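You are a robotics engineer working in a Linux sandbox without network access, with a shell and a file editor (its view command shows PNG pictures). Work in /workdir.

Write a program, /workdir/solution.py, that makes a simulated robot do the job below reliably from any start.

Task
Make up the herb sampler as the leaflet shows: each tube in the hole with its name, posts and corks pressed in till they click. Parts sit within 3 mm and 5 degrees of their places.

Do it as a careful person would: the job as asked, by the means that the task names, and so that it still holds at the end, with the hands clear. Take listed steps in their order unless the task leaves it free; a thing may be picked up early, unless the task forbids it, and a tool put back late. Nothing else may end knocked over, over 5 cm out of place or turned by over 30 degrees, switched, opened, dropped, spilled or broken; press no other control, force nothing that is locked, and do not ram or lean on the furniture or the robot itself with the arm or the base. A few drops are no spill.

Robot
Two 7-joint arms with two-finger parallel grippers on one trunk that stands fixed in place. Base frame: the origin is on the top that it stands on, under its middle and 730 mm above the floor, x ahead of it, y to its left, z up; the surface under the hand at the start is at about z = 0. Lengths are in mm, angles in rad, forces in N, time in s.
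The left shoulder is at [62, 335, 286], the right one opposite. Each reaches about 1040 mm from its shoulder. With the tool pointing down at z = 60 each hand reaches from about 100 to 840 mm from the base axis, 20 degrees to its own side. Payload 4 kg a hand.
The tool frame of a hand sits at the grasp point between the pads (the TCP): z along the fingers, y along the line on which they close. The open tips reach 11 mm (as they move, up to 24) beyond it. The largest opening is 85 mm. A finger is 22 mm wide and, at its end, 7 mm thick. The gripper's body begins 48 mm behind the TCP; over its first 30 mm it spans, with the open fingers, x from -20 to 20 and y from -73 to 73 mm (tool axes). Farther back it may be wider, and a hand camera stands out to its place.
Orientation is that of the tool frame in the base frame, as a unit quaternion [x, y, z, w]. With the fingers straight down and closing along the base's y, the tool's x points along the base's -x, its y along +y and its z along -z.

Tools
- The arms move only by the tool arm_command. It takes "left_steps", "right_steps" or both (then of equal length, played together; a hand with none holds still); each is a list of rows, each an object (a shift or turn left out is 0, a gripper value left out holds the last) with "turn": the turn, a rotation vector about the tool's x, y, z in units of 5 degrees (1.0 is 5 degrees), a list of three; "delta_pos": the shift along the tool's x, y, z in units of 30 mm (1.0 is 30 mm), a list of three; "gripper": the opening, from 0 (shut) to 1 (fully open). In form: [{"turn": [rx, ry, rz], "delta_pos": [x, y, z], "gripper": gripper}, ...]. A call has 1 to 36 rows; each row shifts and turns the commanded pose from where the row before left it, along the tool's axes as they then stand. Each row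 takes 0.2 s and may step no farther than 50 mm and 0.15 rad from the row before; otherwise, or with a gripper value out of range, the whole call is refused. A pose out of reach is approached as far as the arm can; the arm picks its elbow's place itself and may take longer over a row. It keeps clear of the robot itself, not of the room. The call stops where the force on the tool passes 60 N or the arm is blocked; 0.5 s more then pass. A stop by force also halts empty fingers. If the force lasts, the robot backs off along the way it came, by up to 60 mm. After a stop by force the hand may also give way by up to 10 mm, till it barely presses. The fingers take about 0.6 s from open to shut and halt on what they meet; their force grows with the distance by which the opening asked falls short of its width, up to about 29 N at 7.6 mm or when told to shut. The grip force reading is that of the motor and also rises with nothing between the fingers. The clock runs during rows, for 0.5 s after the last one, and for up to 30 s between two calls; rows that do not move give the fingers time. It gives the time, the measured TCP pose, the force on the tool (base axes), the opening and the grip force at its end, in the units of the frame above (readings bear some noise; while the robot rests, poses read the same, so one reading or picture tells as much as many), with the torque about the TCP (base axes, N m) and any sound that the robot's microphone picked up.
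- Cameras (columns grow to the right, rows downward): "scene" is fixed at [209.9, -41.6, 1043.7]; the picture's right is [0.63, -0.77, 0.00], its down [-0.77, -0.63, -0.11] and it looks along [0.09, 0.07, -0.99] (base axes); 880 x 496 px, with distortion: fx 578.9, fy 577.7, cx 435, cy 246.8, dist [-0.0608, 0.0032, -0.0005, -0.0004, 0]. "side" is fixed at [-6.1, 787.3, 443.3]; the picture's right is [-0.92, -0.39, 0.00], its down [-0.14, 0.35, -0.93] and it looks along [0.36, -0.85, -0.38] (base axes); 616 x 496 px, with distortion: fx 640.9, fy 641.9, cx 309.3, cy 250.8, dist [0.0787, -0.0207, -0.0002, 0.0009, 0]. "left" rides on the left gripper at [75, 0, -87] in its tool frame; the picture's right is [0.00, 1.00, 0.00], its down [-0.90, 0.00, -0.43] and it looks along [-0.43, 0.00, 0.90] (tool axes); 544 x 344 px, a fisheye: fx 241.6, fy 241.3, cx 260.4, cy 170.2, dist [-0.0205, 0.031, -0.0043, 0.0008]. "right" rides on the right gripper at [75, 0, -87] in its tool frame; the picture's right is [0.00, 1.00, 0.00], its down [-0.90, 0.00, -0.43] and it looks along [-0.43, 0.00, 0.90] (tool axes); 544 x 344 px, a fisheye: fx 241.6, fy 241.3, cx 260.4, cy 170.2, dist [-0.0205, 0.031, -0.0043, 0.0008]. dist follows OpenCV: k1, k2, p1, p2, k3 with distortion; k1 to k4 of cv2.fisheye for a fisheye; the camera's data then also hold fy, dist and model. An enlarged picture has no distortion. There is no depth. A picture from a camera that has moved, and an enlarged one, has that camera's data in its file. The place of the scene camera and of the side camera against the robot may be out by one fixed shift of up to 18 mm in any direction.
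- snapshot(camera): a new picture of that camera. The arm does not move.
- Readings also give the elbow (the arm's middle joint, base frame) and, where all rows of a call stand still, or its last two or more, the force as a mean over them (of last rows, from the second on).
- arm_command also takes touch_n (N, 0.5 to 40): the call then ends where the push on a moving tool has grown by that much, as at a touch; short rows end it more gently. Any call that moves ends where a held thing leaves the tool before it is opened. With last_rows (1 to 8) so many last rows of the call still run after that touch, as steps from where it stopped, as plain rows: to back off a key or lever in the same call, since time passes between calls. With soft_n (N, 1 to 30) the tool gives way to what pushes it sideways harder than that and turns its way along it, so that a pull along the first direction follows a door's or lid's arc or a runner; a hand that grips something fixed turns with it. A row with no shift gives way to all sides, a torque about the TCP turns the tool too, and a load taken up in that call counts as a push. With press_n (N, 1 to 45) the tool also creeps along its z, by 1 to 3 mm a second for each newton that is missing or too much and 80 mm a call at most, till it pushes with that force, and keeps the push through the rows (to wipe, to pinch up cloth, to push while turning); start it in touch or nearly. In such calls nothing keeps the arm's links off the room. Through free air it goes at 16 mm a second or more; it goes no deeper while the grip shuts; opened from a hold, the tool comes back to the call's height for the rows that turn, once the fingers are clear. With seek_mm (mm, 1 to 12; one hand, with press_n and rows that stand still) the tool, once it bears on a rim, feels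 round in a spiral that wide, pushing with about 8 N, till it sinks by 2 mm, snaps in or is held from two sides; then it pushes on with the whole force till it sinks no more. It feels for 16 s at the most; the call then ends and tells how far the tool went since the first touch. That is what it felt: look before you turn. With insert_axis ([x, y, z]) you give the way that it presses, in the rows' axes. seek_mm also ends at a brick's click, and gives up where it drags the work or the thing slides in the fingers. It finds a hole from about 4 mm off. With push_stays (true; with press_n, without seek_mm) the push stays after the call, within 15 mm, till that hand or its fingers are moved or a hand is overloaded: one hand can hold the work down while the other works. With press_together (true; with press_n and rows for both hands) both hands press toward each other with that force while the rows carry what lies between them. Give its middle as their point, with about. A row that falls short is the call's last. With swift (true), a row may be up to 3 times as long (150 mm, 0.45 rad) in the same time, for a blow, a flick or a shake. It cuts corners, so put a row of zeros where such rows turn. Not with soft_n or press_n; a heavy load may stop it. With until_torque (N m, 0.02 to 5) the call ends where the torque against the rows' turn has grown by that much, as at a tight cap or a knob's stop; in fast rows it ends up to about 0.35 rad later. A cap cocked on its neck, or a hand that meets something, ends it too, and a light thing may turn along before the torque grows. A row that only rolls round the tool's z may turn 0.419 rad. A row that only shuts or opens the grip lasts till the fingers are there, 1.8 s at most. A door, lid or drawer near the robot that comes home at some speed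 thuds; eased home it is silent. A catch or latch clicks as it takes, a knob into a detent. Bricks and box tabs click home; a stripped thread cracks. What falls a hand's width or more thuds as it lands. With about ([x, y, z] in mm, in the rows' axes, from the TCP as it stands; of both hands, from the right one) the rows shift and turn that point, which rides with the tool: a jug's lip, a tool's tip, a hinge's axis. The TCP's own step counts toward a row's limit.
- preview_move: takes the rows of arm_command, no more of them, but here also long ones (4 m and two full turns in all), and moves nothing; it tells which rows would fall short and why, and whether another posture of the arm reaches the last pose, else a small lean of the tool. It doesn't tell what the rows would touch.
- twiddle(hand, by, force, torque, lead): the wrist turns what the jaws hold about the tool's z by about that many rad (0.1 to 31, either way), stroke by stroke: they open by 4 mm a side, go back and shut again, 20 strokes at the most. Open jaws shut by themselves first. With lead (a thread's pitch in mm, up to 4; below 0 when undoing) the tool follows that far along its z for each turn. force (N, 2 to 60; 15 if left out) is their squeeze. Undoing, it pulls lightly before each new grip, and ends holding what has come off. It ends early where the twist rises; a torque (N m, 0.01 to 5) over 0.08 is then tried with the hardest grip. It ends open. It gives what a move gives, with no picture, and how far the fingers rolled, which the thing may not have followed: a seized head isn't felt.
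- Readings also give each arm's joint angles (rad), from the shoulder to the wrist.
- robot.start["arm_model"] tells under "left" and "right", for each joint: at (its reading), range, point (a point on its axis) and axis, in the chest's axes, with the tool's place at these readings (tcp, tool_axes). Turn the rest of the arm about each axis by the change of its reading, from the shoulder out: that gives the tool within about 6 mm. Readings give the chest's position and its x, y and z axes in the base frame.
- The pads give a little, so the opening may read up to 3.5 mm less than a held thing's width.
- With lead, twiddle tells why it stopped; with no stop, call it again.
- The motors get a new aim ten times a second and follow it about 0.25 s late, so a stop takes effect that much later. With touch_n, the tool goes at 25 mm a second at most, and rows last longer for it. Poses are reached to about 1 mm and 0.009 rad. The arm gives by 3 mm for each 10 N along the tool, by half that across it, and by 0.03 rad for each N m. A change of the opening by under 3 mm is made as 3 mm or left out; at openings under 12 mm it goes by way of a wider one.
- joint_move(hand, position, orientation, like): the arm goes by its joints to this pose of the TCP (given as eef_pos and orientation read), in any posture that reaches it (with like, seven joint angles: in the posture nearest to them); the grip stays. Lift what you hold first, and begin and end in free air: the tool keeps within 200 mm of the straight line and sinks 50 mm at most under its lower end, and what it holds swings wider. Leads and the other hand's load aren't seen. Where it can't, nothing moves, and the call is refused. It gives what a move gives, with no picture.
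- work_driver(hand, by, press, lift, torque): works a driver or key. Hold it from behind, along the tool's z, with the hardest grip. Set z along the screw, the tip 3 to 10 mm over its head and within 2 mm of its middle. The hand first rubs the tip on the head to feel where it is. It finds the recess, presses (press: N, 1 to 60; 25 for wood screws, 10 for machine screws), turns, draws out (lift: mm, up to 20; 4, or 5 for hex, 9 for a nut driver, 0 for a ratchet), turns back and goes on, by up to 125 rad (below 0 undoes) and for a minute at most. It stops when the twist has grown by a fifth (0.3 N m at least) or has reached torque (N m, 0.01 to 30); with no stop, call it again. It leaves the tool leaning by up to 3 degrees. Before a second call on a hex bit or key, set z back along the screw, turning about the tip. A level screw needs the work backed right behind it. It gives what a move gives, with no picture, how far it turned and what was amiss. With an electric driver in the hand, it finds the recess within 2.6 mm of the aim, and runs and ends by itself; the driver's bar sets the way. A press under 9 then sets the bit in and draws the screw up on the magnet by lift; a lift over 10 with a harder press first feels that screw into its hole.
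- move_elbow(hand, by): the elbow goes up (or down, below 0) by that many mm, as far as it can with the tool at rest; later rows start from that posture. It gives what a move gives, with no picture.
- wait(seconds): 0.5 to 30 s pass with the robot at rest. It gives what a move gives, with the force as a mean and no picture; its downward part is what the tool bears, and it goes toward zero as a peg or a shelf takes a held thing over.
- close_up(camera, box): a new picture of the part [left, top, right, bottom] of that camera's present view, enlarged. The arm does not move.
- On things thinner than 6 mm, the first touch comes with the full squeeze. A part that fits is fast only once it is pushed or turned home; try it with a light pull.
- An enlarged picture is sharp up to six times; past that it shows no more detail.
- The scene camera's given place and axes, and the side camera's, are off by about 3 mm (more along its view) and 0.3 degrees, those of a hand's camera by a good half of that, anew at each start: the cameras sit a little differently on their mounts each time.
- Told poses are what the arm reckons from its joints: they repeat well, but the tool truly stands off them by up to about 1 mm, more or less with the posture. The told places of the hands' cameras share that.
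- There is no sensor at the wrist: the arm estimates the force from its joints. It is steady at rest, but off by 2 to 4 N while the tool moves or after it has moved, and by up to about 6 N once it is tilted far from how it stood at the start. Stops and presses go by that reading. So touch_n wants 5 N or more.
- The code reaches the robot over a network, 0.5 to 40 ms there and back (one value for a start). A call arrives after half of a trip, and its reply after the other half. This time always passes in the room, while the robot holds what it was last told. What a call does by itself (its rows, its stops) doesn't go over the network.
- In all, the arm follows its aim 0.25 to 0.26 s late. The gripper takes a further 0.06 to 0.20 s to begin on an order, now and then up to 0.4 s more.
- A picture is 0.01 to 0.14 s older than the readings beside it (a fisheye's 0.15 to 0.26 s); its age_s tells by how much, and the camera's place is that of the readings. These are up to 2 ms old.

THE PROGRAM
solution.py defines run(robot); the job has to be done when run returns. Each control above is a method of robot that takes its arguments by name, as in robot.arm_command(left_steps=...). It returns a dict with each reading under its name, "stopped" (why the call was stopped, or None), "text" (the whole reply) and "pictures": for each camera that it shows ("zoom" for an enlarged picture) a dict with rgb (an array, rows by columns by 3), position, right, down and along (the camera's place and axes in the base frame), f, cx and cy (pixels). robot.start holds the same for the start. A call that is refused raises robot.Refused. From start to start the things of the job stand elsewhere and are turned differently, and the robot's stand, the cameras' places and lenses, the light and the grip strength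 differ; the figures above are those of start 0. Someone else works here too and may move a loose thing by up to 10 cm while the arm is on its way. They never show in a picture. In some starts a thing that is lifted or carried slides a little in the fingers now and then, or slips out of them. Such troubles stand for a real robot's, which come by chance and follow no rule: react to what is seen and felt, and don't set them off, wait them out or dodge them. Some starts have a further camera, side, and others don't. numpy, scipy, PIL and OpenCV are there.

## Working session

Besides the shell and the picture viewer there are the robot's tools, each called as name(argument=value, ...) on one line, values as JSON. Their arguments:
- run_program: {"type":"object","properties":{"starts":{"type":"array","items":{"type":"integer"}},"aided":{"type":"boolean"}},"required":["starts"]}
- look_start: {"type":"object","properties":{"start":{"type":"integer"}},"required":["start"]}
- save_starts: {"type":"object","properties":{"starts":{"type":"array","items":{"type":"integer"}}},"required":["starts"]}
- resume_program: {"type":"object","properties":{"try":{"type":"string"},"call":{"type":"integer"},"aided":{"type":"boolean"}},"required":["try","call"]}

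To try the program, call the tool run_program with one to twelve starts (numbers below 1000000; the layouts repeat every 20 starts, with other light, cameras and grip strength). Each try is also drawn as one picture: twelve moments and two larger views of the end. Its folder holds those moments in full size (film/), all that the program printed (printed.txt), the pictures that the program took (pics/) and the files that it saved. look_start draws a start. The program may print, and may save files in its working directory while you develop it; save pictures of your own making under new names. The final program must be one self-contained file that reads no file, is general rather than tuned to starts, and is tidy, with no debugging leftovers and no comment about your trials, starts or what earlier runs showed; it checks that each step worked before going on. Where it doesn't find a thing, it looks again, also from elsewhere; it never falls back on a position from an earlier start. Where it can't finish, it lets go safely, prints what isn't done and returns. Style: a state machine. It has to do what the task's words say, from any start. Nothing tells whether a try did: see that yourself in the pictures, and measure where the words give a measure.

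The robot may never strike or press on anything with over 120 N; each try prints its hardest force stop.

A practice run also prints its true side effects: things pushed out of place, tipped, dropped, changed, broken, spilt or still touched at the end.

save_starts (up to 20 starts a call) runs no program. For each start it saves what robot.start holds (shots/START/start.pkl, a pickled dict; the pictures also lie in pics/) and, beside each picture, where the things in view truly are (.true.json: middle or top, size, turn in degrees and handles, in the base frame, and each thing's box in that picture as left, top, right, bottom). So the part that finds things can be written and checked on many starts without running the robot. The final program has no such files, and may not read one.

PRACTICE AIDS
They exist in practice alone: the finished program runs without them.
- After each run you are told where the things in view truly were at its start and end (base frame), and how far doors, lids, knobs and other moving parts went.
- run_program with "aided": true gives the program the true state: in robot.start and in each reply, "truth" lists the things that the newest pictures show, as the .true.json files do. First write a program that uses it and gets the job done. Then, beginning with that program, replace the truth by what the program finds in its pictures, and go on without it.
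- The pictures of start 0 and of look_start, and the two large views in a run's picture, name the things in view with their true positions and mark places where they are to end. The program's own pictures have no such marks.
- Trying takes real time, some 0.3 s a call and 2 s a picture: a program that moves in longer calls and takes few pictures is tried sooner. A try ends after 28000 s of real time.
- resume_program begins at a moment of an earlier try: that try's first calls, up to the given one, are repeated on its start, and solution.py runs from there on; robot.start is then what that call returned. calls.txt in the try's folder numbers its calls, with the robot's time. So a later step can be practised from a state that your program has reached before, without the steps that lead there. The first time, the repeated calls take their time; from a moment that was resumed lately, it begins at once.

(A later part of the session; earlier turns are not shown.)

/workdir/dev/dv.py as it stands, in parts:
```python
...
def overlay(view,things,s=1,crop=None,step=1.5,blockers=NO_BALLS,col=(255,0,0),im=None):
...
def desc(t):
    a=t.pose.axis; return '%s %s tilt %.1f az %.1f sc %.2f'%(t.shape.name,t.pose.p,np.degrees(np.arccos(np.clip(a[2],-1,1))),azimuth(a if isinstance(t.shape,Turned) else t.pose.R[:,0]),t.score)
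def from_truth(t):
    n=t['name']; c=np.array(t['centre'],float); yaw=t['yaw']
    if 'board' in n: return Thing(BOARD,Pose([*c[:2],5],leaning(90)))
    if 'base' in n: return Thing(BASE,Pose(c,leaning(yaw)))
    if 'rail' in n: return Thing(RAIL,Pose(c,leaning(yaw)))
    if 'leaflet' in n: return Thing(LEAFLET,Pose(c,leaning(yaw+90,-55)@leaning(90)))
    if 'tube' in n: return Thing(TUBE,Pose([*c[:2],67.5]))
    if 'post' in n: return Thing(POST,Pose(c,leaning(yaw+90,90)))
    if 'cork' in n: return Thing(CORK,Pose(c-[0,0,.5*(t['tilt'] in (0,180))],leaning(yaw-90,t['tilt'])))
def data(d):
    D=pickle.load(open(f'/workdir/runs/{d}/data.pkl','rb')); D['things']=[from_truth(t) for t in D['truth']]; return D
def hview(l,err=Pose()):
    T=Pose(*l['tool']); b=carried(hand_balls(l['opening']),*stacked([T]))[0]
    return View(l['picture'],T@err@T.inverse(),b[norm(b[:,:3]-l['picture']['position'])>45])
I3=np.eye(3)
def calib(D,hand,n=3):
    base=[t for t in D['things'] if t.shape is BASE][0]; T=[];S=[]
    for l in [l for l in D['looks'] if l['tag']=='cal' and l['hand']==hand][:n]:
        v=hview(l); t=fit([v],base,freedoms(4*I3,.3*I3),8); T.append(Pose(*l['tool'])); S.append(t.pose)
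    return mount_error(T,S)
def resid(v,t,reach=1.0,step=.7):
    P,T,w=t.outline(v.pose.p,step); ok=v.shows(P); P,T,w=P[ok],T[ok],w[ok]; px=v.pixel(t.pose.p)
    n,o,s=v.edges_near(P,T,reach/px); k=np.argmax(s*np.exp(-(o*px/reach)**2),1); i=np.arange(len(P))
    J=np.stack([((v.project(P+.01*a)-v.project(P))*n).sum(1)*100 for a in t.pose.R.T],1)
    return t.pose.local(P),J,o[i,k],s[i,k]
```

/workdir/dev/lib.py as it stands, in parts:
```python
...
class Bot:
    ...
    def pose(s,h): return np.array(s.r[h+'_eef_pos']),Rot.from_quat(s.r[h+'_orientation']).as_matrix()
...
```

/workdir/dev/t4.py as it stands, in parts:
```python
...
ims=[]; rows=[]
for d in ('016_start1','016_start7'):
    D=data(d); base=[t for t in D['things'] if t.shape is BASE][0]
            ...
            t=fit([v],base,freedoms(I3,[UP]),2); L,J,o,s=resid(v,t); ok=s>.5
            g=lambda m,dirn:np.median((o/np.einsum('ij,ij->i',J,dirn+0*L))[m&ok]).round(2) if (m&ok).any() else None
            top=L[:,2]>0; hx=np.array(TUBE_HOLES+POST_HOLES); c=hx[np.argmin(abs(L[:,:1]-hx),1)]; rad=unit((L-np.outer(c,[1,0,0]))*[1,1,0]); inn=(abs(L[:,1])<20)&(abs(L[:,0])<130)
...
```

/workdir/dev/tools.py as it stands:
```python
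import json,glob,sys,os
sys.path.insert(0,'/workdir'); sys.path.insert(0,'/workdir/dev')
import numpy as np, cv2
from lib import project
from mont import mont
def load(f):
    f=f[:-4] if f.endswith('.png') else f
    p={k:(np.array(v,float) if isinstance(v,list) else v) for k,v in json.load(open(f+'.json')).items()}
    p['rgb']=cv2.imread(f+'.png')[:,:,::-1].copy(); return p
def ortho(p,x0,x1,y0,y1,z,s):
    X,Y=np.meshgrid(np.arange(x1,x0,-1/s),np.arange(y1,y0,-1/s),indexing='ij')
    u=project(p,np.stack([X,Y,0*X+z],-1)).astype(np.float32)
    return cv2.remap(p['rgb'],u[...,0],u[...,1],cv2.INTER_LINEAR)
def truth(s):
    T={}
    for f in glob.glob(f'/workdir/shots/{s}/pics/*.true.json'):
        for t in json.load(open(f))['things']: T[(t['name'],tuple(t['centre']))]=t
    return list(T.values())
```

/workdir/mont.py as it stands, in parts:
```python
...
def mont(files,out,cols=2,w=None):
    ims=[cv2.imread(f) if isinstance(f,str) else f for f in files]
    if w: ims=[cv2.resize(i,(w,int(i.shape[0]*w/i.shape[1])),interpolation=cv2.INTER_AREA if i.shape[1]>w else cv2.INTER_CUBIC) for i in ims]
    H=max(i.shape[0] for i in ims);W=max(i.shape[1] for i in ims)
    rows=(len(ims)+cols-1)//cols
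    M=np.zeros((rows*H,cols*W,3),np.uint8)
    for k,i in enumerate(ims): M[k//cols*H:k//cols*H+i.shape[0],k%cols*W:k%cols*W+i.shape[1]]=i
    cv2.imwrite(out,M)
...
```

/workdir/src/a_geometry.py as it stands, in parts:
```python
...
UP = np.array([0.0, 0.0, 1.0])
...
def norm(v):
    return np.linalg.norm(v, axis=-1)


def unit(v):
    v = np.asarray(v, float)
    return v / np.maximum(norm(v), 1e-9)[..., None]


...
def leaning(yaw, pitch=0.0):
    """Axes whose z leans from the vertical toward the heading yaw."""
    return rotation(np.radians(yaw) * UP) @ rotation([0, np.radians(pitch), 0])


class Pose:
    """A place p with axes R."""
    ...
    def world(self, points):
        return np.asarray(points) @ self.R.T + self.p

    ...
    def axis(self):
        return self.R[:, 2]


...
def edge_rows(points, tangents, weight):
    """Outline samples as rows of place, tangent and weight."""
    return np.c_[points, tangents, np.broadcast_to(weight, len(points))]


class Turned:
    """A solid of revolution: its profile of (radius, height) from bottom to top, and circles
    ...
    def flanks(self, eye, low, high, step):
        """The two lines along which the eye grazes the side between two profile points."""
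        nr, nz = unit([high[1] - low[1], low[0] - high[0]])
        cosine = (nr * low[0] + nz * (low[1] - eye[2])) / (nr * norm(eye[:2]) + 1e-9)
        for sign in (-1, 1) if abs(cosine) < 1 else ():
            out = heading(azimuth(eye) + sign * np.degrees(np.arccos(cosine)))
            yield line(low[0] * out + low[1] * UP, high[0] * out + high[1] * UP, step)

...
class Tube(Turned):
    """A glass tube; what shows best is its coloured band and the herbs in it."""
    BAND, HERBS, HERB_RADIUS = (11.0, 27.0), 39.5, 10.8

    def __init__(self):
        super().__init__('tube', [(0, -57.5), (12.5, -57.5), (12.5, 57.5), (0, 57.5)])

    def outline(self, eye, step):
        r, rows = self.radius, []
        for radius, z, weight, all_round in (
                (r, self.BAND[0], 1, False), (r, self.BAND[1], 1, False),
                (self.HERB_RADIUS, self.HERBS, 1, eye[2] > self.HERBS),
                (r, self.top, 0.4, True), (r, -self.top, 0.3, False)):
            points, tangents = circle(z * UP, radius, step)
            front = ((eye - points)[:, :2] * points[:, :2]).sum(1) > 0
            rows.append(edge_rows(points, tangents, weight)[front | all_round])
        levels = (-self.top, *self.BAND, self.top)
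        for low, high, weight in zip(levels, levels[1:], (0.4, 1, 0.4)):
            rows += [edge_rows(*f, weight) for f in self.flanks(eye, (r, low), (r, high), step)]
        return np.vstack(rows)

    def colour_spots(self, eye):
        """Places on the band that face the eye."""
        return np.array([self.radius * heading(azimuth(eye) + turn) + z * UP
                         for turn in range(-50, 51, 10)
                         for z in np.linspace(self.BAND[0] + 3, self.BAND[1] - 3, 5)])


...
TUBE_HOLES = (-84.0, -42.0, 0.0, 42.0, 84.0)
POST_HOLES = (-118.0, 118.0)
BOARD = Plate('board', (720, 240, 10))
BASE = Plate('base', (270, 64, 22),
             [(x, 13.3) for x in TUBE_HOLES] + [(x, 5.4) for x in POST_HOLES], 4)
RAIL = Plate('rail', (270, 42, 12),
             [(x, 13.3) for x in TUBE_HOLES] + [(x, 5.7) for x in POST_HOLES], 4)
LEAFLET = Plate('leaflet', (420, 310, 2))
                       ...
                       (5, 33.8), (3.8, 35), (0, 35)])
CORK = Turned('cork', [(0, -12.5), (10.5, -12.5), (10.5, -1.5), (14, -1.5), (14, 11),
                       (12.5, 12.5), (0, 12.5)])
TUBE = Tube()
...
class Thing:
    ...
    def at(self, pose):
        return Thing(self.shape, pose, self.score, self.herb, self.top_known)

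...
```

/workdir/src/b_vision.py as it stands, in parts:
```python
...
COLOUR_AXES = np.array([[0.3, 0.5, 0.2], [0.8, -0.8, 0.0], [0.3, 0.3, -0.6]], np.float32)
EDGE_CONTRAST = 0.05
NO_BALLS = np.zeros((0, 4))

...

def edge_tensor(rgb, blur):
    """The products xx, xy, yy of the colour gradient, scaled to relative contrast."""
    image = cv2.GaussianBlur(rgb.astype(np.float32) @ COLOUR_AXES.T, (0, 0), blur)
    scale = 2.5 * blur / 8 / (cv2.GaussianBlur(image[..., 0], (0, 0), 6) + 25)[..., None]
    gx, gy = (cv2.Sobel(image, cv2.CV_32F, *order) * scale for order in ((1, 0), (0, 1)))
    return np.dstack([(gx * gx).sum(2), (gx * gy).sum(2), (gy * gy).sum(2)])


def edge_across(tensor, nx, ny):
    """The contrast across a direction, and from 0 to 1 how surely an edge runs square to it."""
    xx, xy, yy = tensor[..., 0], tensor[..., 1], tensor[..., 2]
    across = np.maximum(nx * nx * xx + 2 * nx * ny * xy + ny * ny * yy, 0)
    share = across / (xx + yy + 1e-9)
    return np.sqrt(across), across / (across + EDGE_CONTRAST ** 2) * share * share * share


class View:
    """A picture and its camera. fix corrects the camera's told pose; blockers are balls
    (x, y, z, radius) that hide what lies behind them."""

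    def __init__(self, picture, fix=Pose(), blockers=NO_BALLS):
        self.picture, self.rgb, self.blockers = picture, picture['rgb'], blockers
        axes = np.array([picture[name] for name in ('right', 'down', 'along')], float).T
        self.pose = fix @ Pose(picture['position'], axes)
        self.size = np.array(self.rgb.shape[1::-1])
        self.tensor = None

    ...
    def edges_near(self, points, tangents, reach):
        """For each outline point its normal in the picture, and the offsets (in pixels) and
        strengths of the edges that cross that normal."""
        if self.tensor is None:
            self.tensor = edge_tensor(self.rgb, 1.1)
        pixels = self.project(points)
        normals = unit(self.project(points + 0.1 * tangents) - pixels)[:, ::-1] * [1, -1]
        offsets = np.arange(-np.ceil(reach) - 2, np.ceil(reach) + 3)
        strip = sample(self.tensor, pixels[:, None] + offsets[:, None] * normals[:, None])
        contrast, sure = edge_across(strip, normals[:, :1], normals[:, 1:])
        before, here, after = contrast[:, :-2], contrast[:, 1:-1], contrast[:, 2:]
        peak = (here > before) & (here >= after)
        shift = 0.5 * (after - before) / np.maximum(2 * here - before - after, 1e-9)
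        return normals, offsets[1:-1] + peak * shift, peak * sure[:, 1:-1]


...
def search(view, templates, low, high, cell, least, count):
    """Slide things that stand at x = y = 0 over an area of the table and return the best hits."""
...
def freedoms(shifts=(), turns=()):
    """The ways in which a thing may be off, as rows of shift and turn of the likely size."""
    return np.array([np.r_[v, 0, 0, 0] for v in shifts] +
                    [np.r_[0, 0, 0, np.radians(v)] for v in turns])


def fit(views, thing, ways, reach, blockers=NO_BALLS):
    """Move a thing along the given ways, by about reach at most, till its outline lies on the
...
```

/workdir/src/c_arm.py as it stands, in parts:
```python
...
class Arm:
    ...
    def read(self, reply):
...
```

View /workdir/pics/a.png

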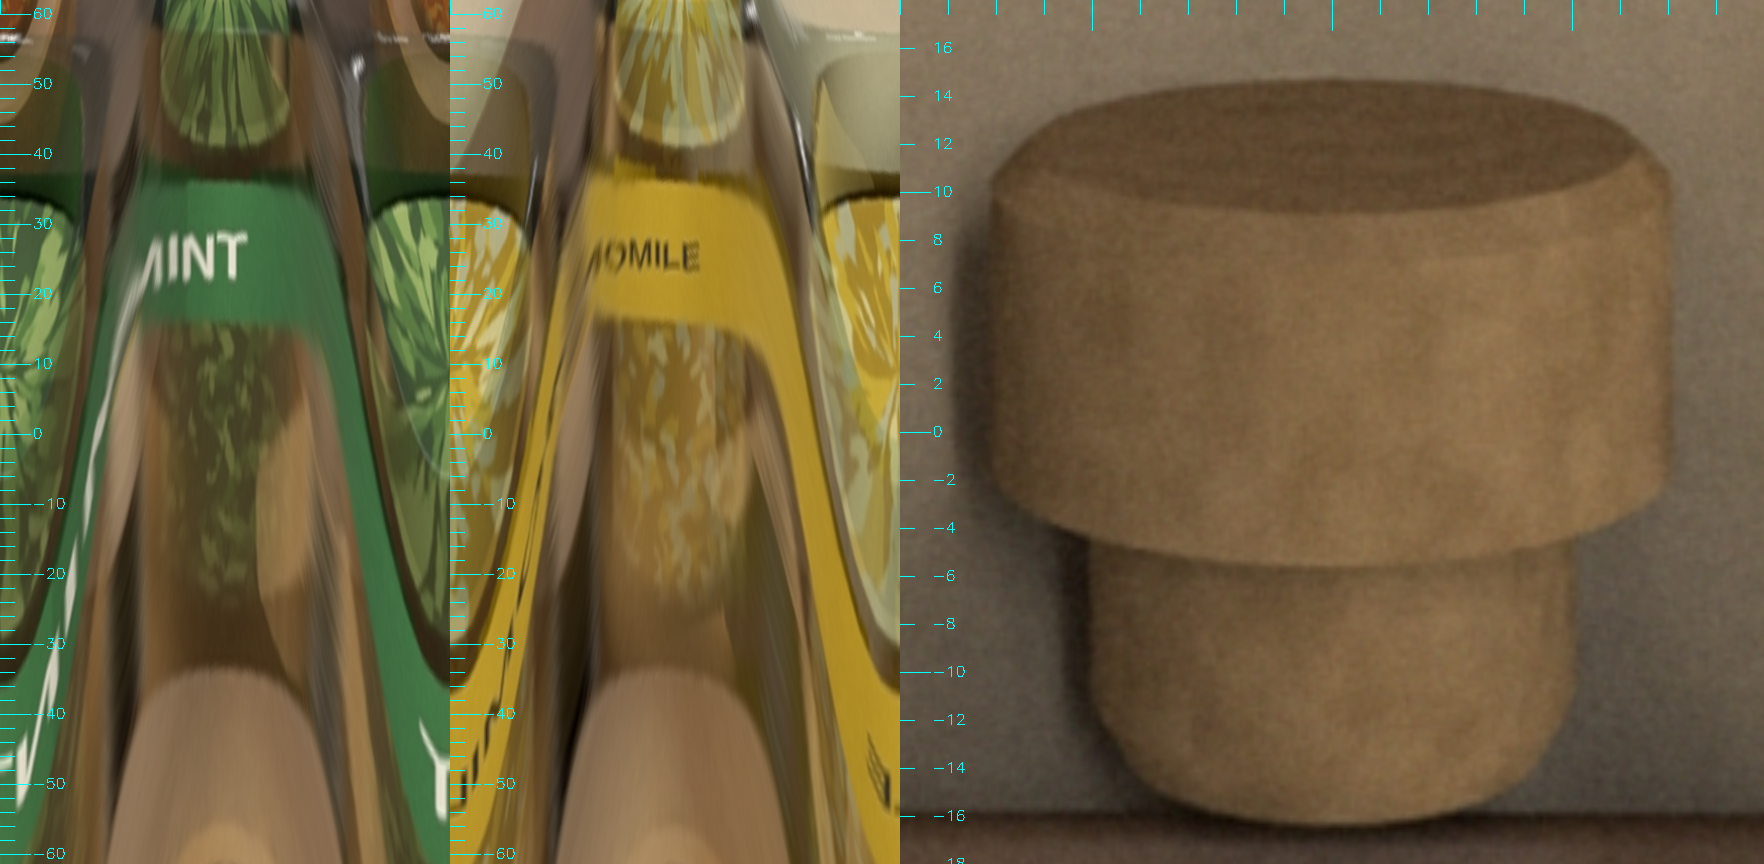

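```bash
cd /workdir; python3 - <<'E'
s=open('src/a_geometry.py').read()
s=s.replace("BAND, HERBS, HERB_RADIUS = (11.0, 27.0), 39.5, 10.8","BAND, BAND_RADIUS, HERBS, HERB_RADIUS = (17.0, 37.0), 12.7, 37.3, 10.8")
s=s.replace("""        r, rows = self.radius, []
        for radius, z, weight, all_round in (
                (r, self.BAND[0], 1, False), (r, self.BAND[1], 1, False),""","""        r, band, rows = self.radius, self.BAND_RADIUS, []
        for radius, z, weight, all_round in (
                (band, self.BAND[0], 1, False), (band, self.BAND[1], 1, False),""")
s=s.replace("""        for low, high, weight in zip(levels, levels[1:], (0.4, 1, 0.4)):
            rows += [edge_rows(*f, weight) for f in self.flanks(eye, (r, low), (r, high), step)]""","""        for low, high, radius, weight in zip(levels, levels[1:], (r, band, r), (0.4, 1, 0.4)):
            rows += [edge_rows(*flank, weight)
                     for flank in self.flanks(eye, (radius, low), (radius, high), step)]""")
s=s.replace("""[(0, -12.5), (10.5, -12.5), (10.5, -1.5), (14, -1.5), (14, 11),
                       (12.5, 12.5), (0, 12.5)]""","""[(0, -12.5), (8.5, -12.5), (10, -10.5), (10, -1.5), (14, -1.5), (14, 11),
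                       (12.5, 12.5), (0, 12.5)]""")
s=s.replace("(x, 5.4) for","(x, 5.2) for")
open('src/a_geometry.py','w').write(s)
E
cat > dev/t5.py <<'E'
from dv import *
import dv
from scipy.optimize import minimize
src=open('/workdir/src/b_vision.py').read()
DS=[data(d) for d in ('016_start1','016_start7')]
for g in (1,1.5,2.2):
    exec(src.replace("rgb.astype(np.float32) @","(255*(rgb.astype(np.float32)/255)**%f) @"%g),dv.__dict__)
    for D in DS:
        base=[t for t in D['things'] if t.shape is BASE][0]; out=[]
        for l in D['looks']:
            if l['tag']!='cal': continue
            v=dv.hview(l); t=dv.fit([v],base,freedoms(4*I3,.3*I3),8); L,J,o,s=dv.resid(v,t); ok=s>.5
            G=lambda m,dirn:np.median((o/np.einsum('ij,ij->i',J,dirn+0*L))[m&ok])
            top=L[:,2]>0; hx=np.array(TUBE_HOLES+POST_HOLES); c=hx[np.argmin(abs(L[:,:1]-hx),1)]; rad=unit((L-np.outer(c,[1,0,0]))*[1,1,0]); inn=(abs(L[:,1])<20)&(abs(L[:,0])<130)
            out.append([G(top&(L[:,1]>31),I3[1]),G(top&(L[:,1]<-31),-I3[1]),G(inn&(abs(c)<100),rad),G(inn&(abs(c)>100),rad)])
        print(g,np.median(out[:4],0),np.median(out[4:],0))
exec(src,dv.__dict__)
V=[]
for D in DS:
    E={h:calib(D,h) for h in('left','right')}
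    for l in D['looks']:
        if l['tag']=='cal': continue
        v=dv.hview(l,E[l['hand']]); t=min(D['things'],key=lambda t:norm(t.pose.p-l['tag'][1]))
        if t.shape is CORK:
            t=dv.fit([v],t,freedoms(2*I3,3*I3),3); V.append((v,t)); print(desc(t))
            L,J,o,s=dv.resid(v,t); ok=s>.4
            if t.pose.axis[2]<.9: im=overlay(v,[t],5,crop=20,step=.7); cv2.imwrite('/workdir/pics/a.png',im)
        if t.shape is TUBE:
            t2=dv.fit([v],t,freedoms(2*I3),3); print(desc(t2),t2.pose.p-t.pose.p)
E
cd dev; python3 t5.py
```

```text
1 [ 0.14  0.08 -0.22 -0.21] [ 0.19  0.16 -0.34 -0.36]
1 [ 0.19  0.1  -0.25 -0.25] [ 0.16  0.1  -0.24 -0.22]
1.5 [ 0.13  0.06 -0.2  -0.16] [ 0.16  0.11 -0.29 -0.25]
1.5 [ 0.17  0.08 -0.22 -0.18] [ 0.14  0.07 -0.21 -0.16]
2.2 [ 0.13  0.03 -0.16 -0.09] [ 0.12  0.05 -0.19 -0.11]
2.2 [ 0.12  0.05 -0.16 -0.09] [ 0.1   0.03 -0.15 -0.08]
tube [330.1  190.13  67.41] tilt 0.0 az 0.0 sc 0.70 [ 0.1   0.13 -0.09]
tube [260.06 310.41  67.81] tilt 0.0 az 0.0 sc 0.69 [0.06 0.41 0.31]
cork [ 370.33 -236.11   21.84] tilt 1.0 az -111.7 sc 0.84
cork [ 362.2  -326.98   21.55] tilt 0.9 az -114.6 sc 0.81
cork [ 432.88 -285.09   21.79] tilt 1.1 az -82.5 sc 0.78
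cork [ 319.74 -209.22   21.53] tilt 1.0 az -50.9 sc 0.76
cork [ 461.18 -343.91   11.88] tilt 1.0 az -94.1 sc 0.75
tube [330.67 239.66  67.69] tilt 0.0 az 0.0 sc 0.65 [ 0.67 -0.34  0.19]
tube [260.74 359.91  67.99] tilt 0.0 az 0.0 sc 0.63 [ 0.74 -0.09  0.49]
cork [ 253.87 -210.7    22.76] tilt 0.5 az -100.3 sc 0.83
cork [ 402.3  -335.4    10.13] tilt 69.4 az -89.9 sc 0.59
cork [ 259.64 -265.96   22.8 ] tilt 0.6 az -113.5 sc 0.86
cork [448.83  14.07  22.07] tilt 0.9 az -89.2 sc 0.70
cork [ 291.96 -313.6    22.35] tilt 0.5 az -121.8 sc 0.82
```

View /workdir/pics/a.png

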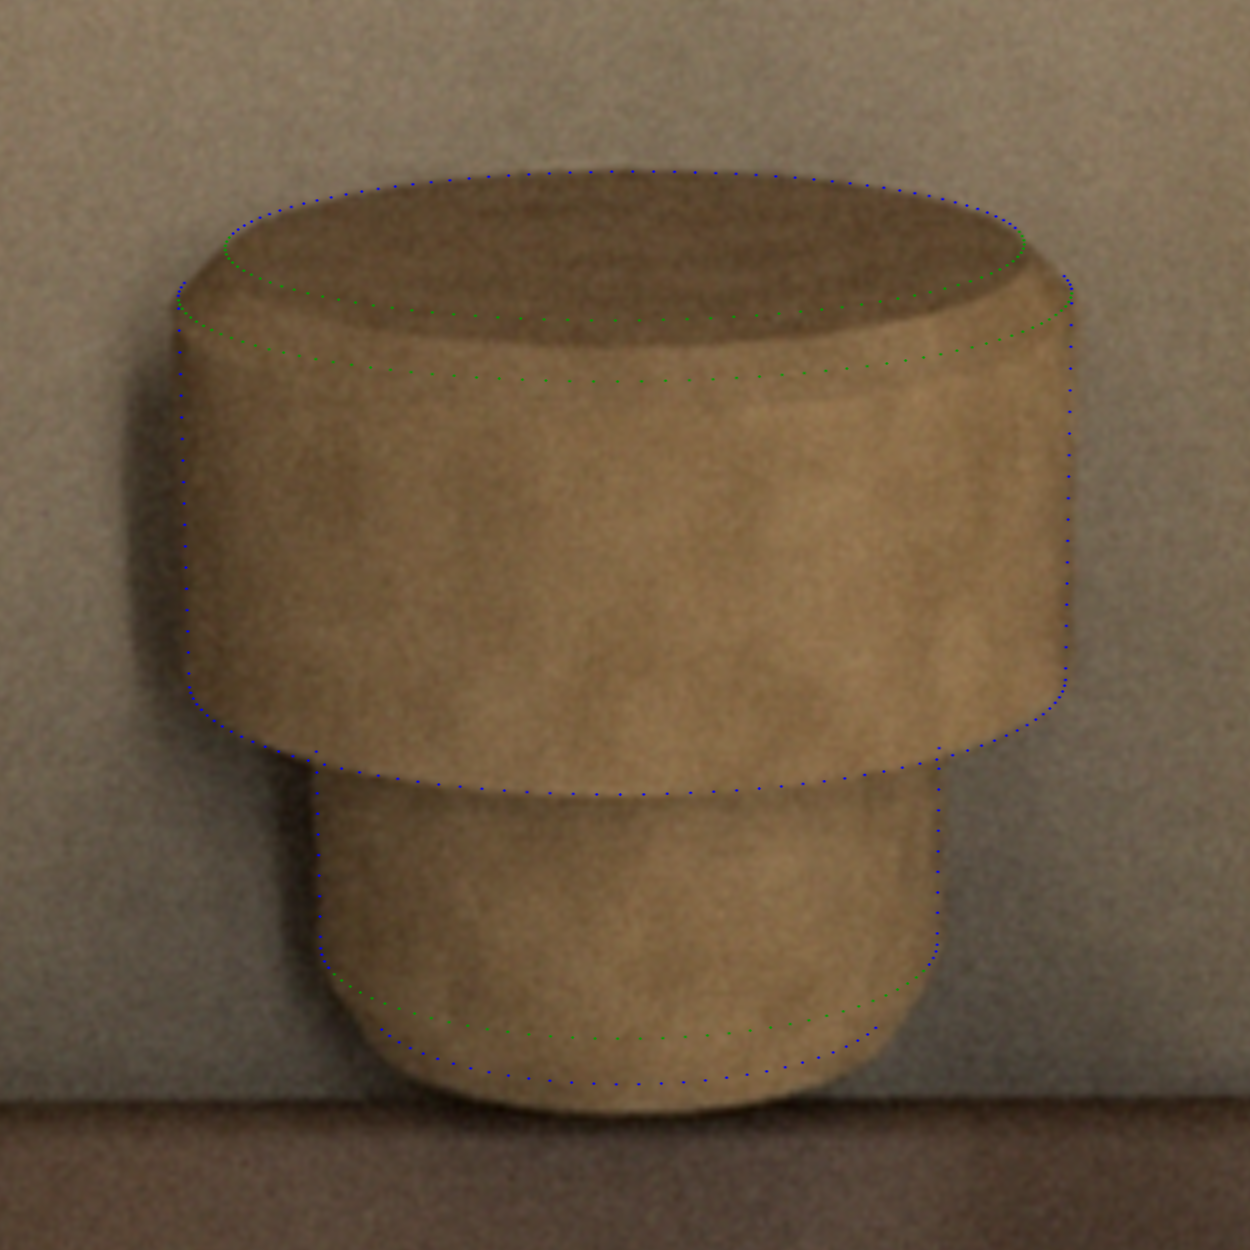

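```bash
cd /workdir; python3 - <<'E'
s=open('src/a_geometry.py').read()
s=s.replace("""[(0, -12.5), (8.5, -12.5), (10, -10.5), (10, -1.5), (14, -1.5), (14, 11),
                       (12.5, 12.5), (0, 12.5)]""","""[(0, -13), (8.2, -13), (10, -11), (10, -1), (14, -1), (14, 11.5),
                       (12.5, 13), (0, 13)]""")
open('src/a_geometry.py','w').write(s)
s=open('src/b_vision.py').read()
a=s.index('def edge_tensor'); b=s.index('class View')
s=s[:a]+'''def edge_tensor(rgb, blur):
    """The products xx, xy, yy of the colour gradient, and what they come to at a faint edge."""
    image = cv2.GaussianBlur(cv2.transform(cv2.LUT(rgb, LINEAR_LIGHT), COLOUR_AXES), (0, 0), blur)
    gx, gy = (cv2.Sobel(image, cv2.CV_32F, *order, scale=2.5 * blur / 8)
              for order in ((1, 0), (0, 1)))
    faint = FAINT_EDGE * (image[..., 0] + 0.012)
    return np.dstack([(gx * gx).sum(2), (gx * gy).sum(2), (gy * gy).sum(2), faint * faint])


def edge_across(tensor, nx, ny):
    """The contrast across a direction, and from 0 to 1 how surely an edge runs square to it."""
    xx, xy, yy, faint = np.moveaxis(tensor, -1, 0)
    across = np.maximum(nx * nx * xx + 2 * nx * ny * xy + ny * ny * yy, 0)
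    share = across / (xx + yy + 1e-12)
    return np.sqrt(across), across / (across + faint + 1e-12) * share * share * share


'''+s[b:]
s=s.replace("EDGE_CONTRAST = 0.05\n","LINEAR_LIGHT = (np.arange(256, dtype=np.float32) / 255) ** np.float32(2.2)\nFAINT_EDGE = 0.11\n")
s=s.replace("picture, picture['rgb'], blockers","picture, np.ascontiguousarray(picture['rgb']), blockers").replace("        self.picture, self.rgb, self.blockers = picture, np.ascontiguousarray(picture['rgb']), blockers","        self.picture, self.blockers = picture, blockers\n        self.rgb = np.ascontiguousarray(picture['rgb'], np.uint8)")
s=s.replace("np.maximum(2 * here - before - after, 1e-9)","np.maximum(2 * here - before - after, 1e-12)")
open('src/b_vision.py','w').write(s)
s=open('dev/dv.py').read()
s=s.replace("Pose(c-[0,0,.5*(t['tilt'] in (0,180))],","Pose(c,")
open('dev/dv.py','w').write(s)
E
cat > dev/t5.py <<'E'
from dv import *
DS=[data(d) for d in ('016_start1','016_start7')]
for D in DS:
    base=[t for t in D['things'] if t.shape is BASE][0]; out=[]
    for l in D['looks']:
        if l['tag']!='cal': continue
        v=hview(l); t=fit([v],base,freedoms(4*I3,.3*I3),8); L,J,o,s=resid(v,t); ok=s>.5
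        G=lambda m,dirn:np.median((o/np.einsum('ij,ij->i',J,dirn+0*L))[m&ok])
        top=L[:,2]>0; hx=np.array(TUBE_HOLES+POST_HOLES); c=hx[np.argmin(abs(L[:,:1]-hx),1)]; rad=unit((L-np.outer(c,[1,0,0]))*[1,1,0]); inn=(abs(L[:,1])<20)&(abs(L[:,0])<130)
        out.append([G(top&(L[:,1]>31),I3[1]),G(top&(L[:,1]<-31),-I3[1]),G(inn&(abs(c)<100),rad),G(inn&(abs(c)>100),rad),t.score])
    print(np.median(out[:4],0),np.median(out[4:],0))
    E={h:calib(D,h) for h in('left','right')}
    for l in D['looks']:
        if l['tag']=='cal': continue
        v=hview(l,E[l['hand']]); t0=min(D['things'],key=lambda t:norm(t.pose.p-l['tag'][1]))
        t=fit([v],t0,freedoms(2*I3,3*I3),3); print(desc(t),t.pose.p-t0.pose.p)
        if t.shape is CORK and t.pose.axis[2]<.9: im=overlay(v,[t],3,crop=20,step=.7); cv2.imwrite('/workdir/pics/a.png',im)
E
cd dev; python3 t5.py
```

```text
[ 0.09 -0.01 -0.1  -0.04  0.93] [ 0.06 -0.   -0.11 -0.05  0.94]
tube [330.12 190.13  67.84] tilt 0.3 az -16.0 sc 0.71 [0.12 0.13 0.34]
tube [260.02 310.39  68.11] tilt 0.3 az 17.2 sc 0.70 [0.02 0.39 0.61]
post [ 437.51 -151.52   18.44] tilt 90.4 az -163.8 sc 0.76 [-0.49 -0.52 -0.56]
post [ 315.14 -296.64   18.62] tilt 89.6 az -154.5 sc 0.84 [ 0.14 -0.64 -0.38]
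cork [ 370.4  -235.94   21.1 ] tilt 1.1 az -110.0 sc 0.84 [ 0.4   1.06 -1.9 ]
cork [ 362.28 -326.82   20.85] tilt 0.9 az -113.8 sc 0.82 [ 0.28  1.18 -2.15]
cork [ 432.87 -284.94   21.12] tilt 1.0 az -81.4 sc 0.81 [-0.13  1.06 -1.88]
cork [ 319.68 -209.14   20.95] tilt 1.0 az -50.5 sc 0.78 [-0.32  0.86 -2.05]
cork [ 461.21 -343.83   11.38] tilt 1.0 az -98.1 sc 0.74 [ 0.21  1.17 -1.62]
rail [390.02  -9.8   15.9 ] tilt 0.0 az -89.9 sc 0.81 [ 0.02  0.2  -0.1 ]
[ 0.07  0.   -0.09 -0.04  0.91] [ 0.06 -0.02 -0.1  -0.03  0.93]
tube [330.67 239.64  68.07] tilt 0.3 az 44.1 sc 0.66 [ 0.67 -0.36  0.57]
tube [260.64 359.71  68.23] tilt 0.5 az 73.4 sc 0.67 [ 0.64 -0.29  0.73]
post [437.68 -42.62  18.51] tilt 89.5 az -47.0 sc 0.72 [-0.32 -0.62 -0.49]
post [ 429.19 -188.94   18.22] tilt 89.5 az -103.5 sc 0.77 [ 0.19 -0.94 -0.78]
cork [ 253.92 -210.64   22.11] tilt 0.5 az -112.0 sc 0.85 [-0.08  0.36 -0.89]
cork [ 402.35 -334.96    9.51] tilt 69.2 az -89.8 sc 0.70 [-0.65 -0.96 -3.49]
cork [ 259.67 -265.87   22.11] tilt 0.6 az -109.9 sc 0.87 [-0.33  0.13 -0.89]
cork [448.84  14.11  21.59] tilt 0.9 az -89.4 sc 0.72 [-0.16  0.11 -1.41]
cork [ 292.03 -313.54   21.7 ] tilt 0.6 az -125.3 sc 0.84 [ 0.03  0.46 -1.3 ]
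rail [366.21 -13.36  16.01] tilt 0.0 az 92.6 sc 0.95 [ 0.21 -0.36  0.01]
```

View /workdir/pics/a.png

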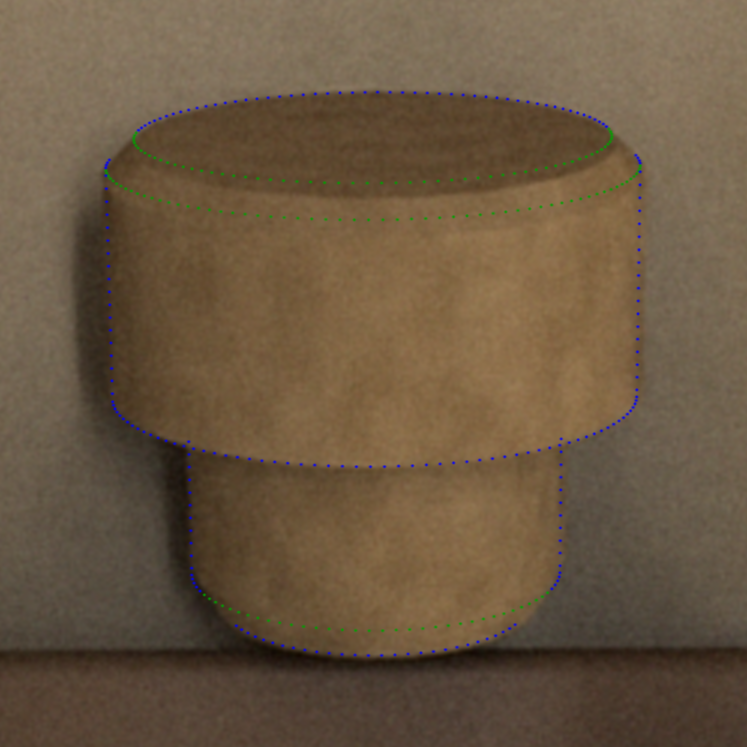

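```bash
cd /workdir; cat > dev/t5.py <<'E'
from dv import *
DS=[data(d) for d in ('016_start1','016_start7')]
V=[]
for D in DS:
    E={h:calib(D,h) for h in('left','right')}
    for l in D['looks']:
        if l['tag']=='cal': continue
        v=hview(l,E[l['hand']]); t0=min(D['things'],key=lambda t:norm(t.pose.p-l['tag'][1]))
        if t0.shape is CORK and t0.pose.axis[2]>.9: V.append((v,t0))
x=np.array([13.9,12.4,11.5,-1.])
for it in range(4):
    S=Turned('cork',[(0,-13),(8.2,-13),(10,-11),(10,x[3]),(x[0],x[3]),(x[0],x[2]),(x[1],13),(0,13)])
    A=[];B=[]
    for k,(v,t0) in enumerate(V):
        t=fit([v],Thing(S,t0.pose),freedoms(2*I3[:2]),3); L,J,o,s=resid(v,t,.4,.4); r=norm(L[:,:2]); rad=(J[:,:2]*L[:,:2]).sum(1)/r
        a=np.zeros((len(L),4+2*len(V))); a[:,4+2*k:6+2*k]=J[:,:2]
        a[:,0]=rad*(abs(r-x[0])<.01); a[:,1]=rad*(abs(r-x[1])<.01); a[:,2]=J[:,2]*(abs(L[:,2]-x[2])<.001); a[:,3]=J[:,2]*(abs(L[:,2]-x[3])<.001)
        w=s*(r>11); A.append(a*w[:,None]); B.append(o*w)
    x+=np.linalg.lstsq(np.vstack(A),np.concatenate(B))[0][:4]; print(x)
for v,t0 in V:
    t=fit([v],Thing(S,t0.pose),freedoms(2*I3,3*I3),3); print(desc(t),t.pose.p-t0.pose.p)
E
cd dev; python3 t5.py
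```

```text
[13.93 12.47 11.14 -0.26]
[13.94 12.48 11.08 -0.33]
[13.94 12.49 11.02 -0.39]
[13.94 12.5  10.99 -0.43]
cork [ 369.98 -236.74   22.87] tilt 0.1 az -47.1 sc 0.82 [-0.02  0.26 -0.13]
cork [ 361.85 -327.63   22.66] tilt 0.1 az -121.9 sc 0.81 [-0.15  0.37 -0.34]
cork [ 432.9  -285.87   22.95] tilt 0.3 az -75.9 sc 0.80 [-0.1   0.13 -0.05]
cork [ 320.18 -209.94   22.81] tilt 0.1 az 25.9 sc 0.75 [ 0.18  0.06 -0.19]
cork [ 461.22 -344.69   13.13] tilt 0.3 az -118.1 sc 0.74 [0.22 0.31 0.13]
cork [ 253.83 -210.8    23.21] tilt 0.2 az -99.1 sc 0.82 [-0.17  0.2   0.21]
cork [ 259.58 -266.03   23.18] tilt 0.3 az -100.0 sc 0.85 [-0.42 -0.03  0.18]
cork [448.82  13.24  23.36] tilt 0.5 az 71.5 sc 0.70 [-0.18 -0.76  0.36]
cork [ 291.89 -313.64   22.8 ] tilt 0.4 az -112.1 sc 0.82 [-0.11  0.36 -0.2 ]
```

```bash
cd /workdir; python3 - <<'E'
s=open('src/a_geometry.py').read()
s=s.replace("""[(0, -13), (8.2, -13), (10, -11), (10, -1), (14, -1), (14, 11.5),
                       (12.5, 13), (0, 13)]""","""[(0, -13), (8.2, -13), (10, -11), (10, -0.5), (13.94, -0.5), (13.94, 11),
                       (12.5, 13), (0, 13)]""")
open('src/a_geometry.py','w').write(s)
E
cat > dev/t6.py <<'E'
from dv import *
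ims=[]
for d in ('016_start1','016_start7'):
    D=data(d); v=View(D['scene']); t0=time.time()
    hits=search(v,[Thing(BOARD,Pose([0,0,5],leaning(y))) for y in np.arange(60,121,2)],np.array([150,-250.]),np.array([500,250.]),4,.2,3)
    print([desc(h) for h in hits],time.time()-t0)
    b=fit([v],hits[0],freedoms(I3*[5,5,15],[UP]),12); print(desc(b))
    fix=Pose(D['things'][[t.shape for t in D['things']].index(BOARD)].pose.p-b.pose.p); v=View(D['scene'],fix); print(fix.p)
    for S in (BASE,RAIL):
        t0=time.time(); hits=search(v,[Thing(S,Pose([0,0,10+S.top],leaning(y))) for y in np.arange(0,180,2.5)],np.array([150,-400.]),np.array([550,400.]),2.5,.2,3)
        print([desc(h) for h in hits],time.time()-t0); print('   ',[desc(fit([v],h,freedoms(3*I3[:2],[1.5*UP]),5)) for h in hits])
    L=[t for t in D['things'] if t.shape is LEAFLET][0]; print([t for t in D['truth'] if 'leaflet' in t['name']])
    L2=fit([v],L,freedoms(8*I3,3*I3),20); print(desc(L),desc(L2),L2.pose.world([(0,-155,1),(0,155,1)]))
    ims.append(overlay(v,[L2,b.at(fix@b.pose)],2,step=4))
mont(ims,'/workdir/pics/a.png',1,1400)
E
cd dev; python3 t6.py
```

```text
['board [330.  -2.   5.] tilt 0.0 az 90.0 sc 0.91', 'board [330. -54.   5.] tilt 0.0 az 90.0 sc 0.69', 'board [330.  54.   5.] tilt 0.0 az 90.0 sc 0.68'] 0.14301681518554688
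board [325.84  -1.88  18.43] tilt 0.0 az 90.1 sc 0.84
[  4.16  -8.12 -13.43]
['base [270.   -7.5  21. ] tilt 0.0 az 90.0 sc 0.91', 'base [387.5 -10.   21. ] tilt 0.0 az 90.0 sc 0.69', 'base [270.  30.  21.] tilt 0.0 az 90.0 sc 0.69'] 0.4571394920349121
    ['base [270.73  -9.67  21.  ] tilt 0.0 az 90.0 sc 0.89', 'base [387.85 -11.12  21.  ] tilt 0.0 az 89.9 sc 0.62', 'base [270.68  32.26  21.  ] tilt 0.0 az 90.1 sc 0.67']
['rail [390. -10.  16.] tilt 0.0 az 90.0 sc 0.95', 'rail [390. -50.  16.] tilt 0.0 az 90.0 sc 0.73', 'rail [390.  30.  16.] tilt 0.0 az 90.0 sc 0.71'] 0.32401537895202637
    ['rail [390.34  -9.72  16.  ] tilt 0.0 az 90.0 sc 0.91', 'rail [390.43 -51.48  16.  ] tilt 0.0 az 90.1 sc 0.70', 'rail [390.33  32.03  16.  ] tilt 0.0 az 90.0 sc 0.70']
[{'name': 'herb sampler leaflet', 'centre': [615.0, 34.0, 133.0], 'size': [420.0, 193.0, 265.0], 'yaw': -92.0, 'tilt': 0, 'foot_top_z': [0.0, 265.0]}]
leaflet [615.  34. 133.] tilt 55.0 az 88.0 sc 0.00 leaflet [601.09  34.36 151.25] tilt 55.7 az 87.1 sc 0.63 [[687.71  32.82 279.78]
 [512.82  36.01  23.84]]
['board [330.  42.   5.] tilt 0.0 az 90.0 sc 0.86', 'board [330. -58.   5.] tilt 0.0 az 90.0 sc 0.64', 'board [362.  42.   5.] tilt 0.0 az 96.0 sc 0.60'] 0.15600132942199707
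board [325.52  40.86  17.5 ] tilt 0.0 az 90.1 sc 0.83
[  4.48  -0.86 -12.5 ]
['base [270.   37.5  21. ] tilt 0.0 az 90.0 sc 0.92', 'base [365.  -12.5  21. ] tilt 0.0 az 92.5 sc 0.71', 'base [270.  80.  21.] tilt 0.0 az 90.0 sc 0.70'] 0.5096948146820068
    ['base [270.83  39.91  21.  ] tilt 0.0 az 90.0 sc 0.90', 'base [363.82 -13.97  21.  ] tilt 0.0 az 92.9 sc 0.62', 'base [270.82  81.91  21.  ] tilt 0.0 az 90.0 sc 0.68']
['rail [367.5 -12.5  16. ] tilt 0.0 az 92.5 sc 0.94', 'rail [367.5 -55.   16. ] tilt 0.0 az 92.5 sc 0.72', 'rail [365.   27.5  16. ] tilt 0.0 az 92.5 sc 0.71'] 0.3907184600830078
    ['rail [366.74 -12.85  16.  ] tilt 0.0 az 92.8 sc 0.92', 'rail [368.72 -54.61  16.  ] tilt 0.0 az 92.7 sc 0.71', 'rail [364.81  28.88  16.  ] tilt 0.0 az 92.7 sc 0.69']
[{'name': 'herb sampler leaflet', 'centre': [599.0, -55.0, 133.0], 'size': [420.0, 193.0, 265.0], 'yaw': -86.0, 'tilt': 0, 'foot_top_z': [0.0, 265.0]}]
leaflet [599. -55. 133.] tilt 55.0 az 94.0 sc 0.00 leaflet [583.57 -56.19 138.96] tilt 58.7 az 94.0 sc 0.65 [[662.96 -50.86 271.98]
 [502.47 -61.64   6.98]]
```

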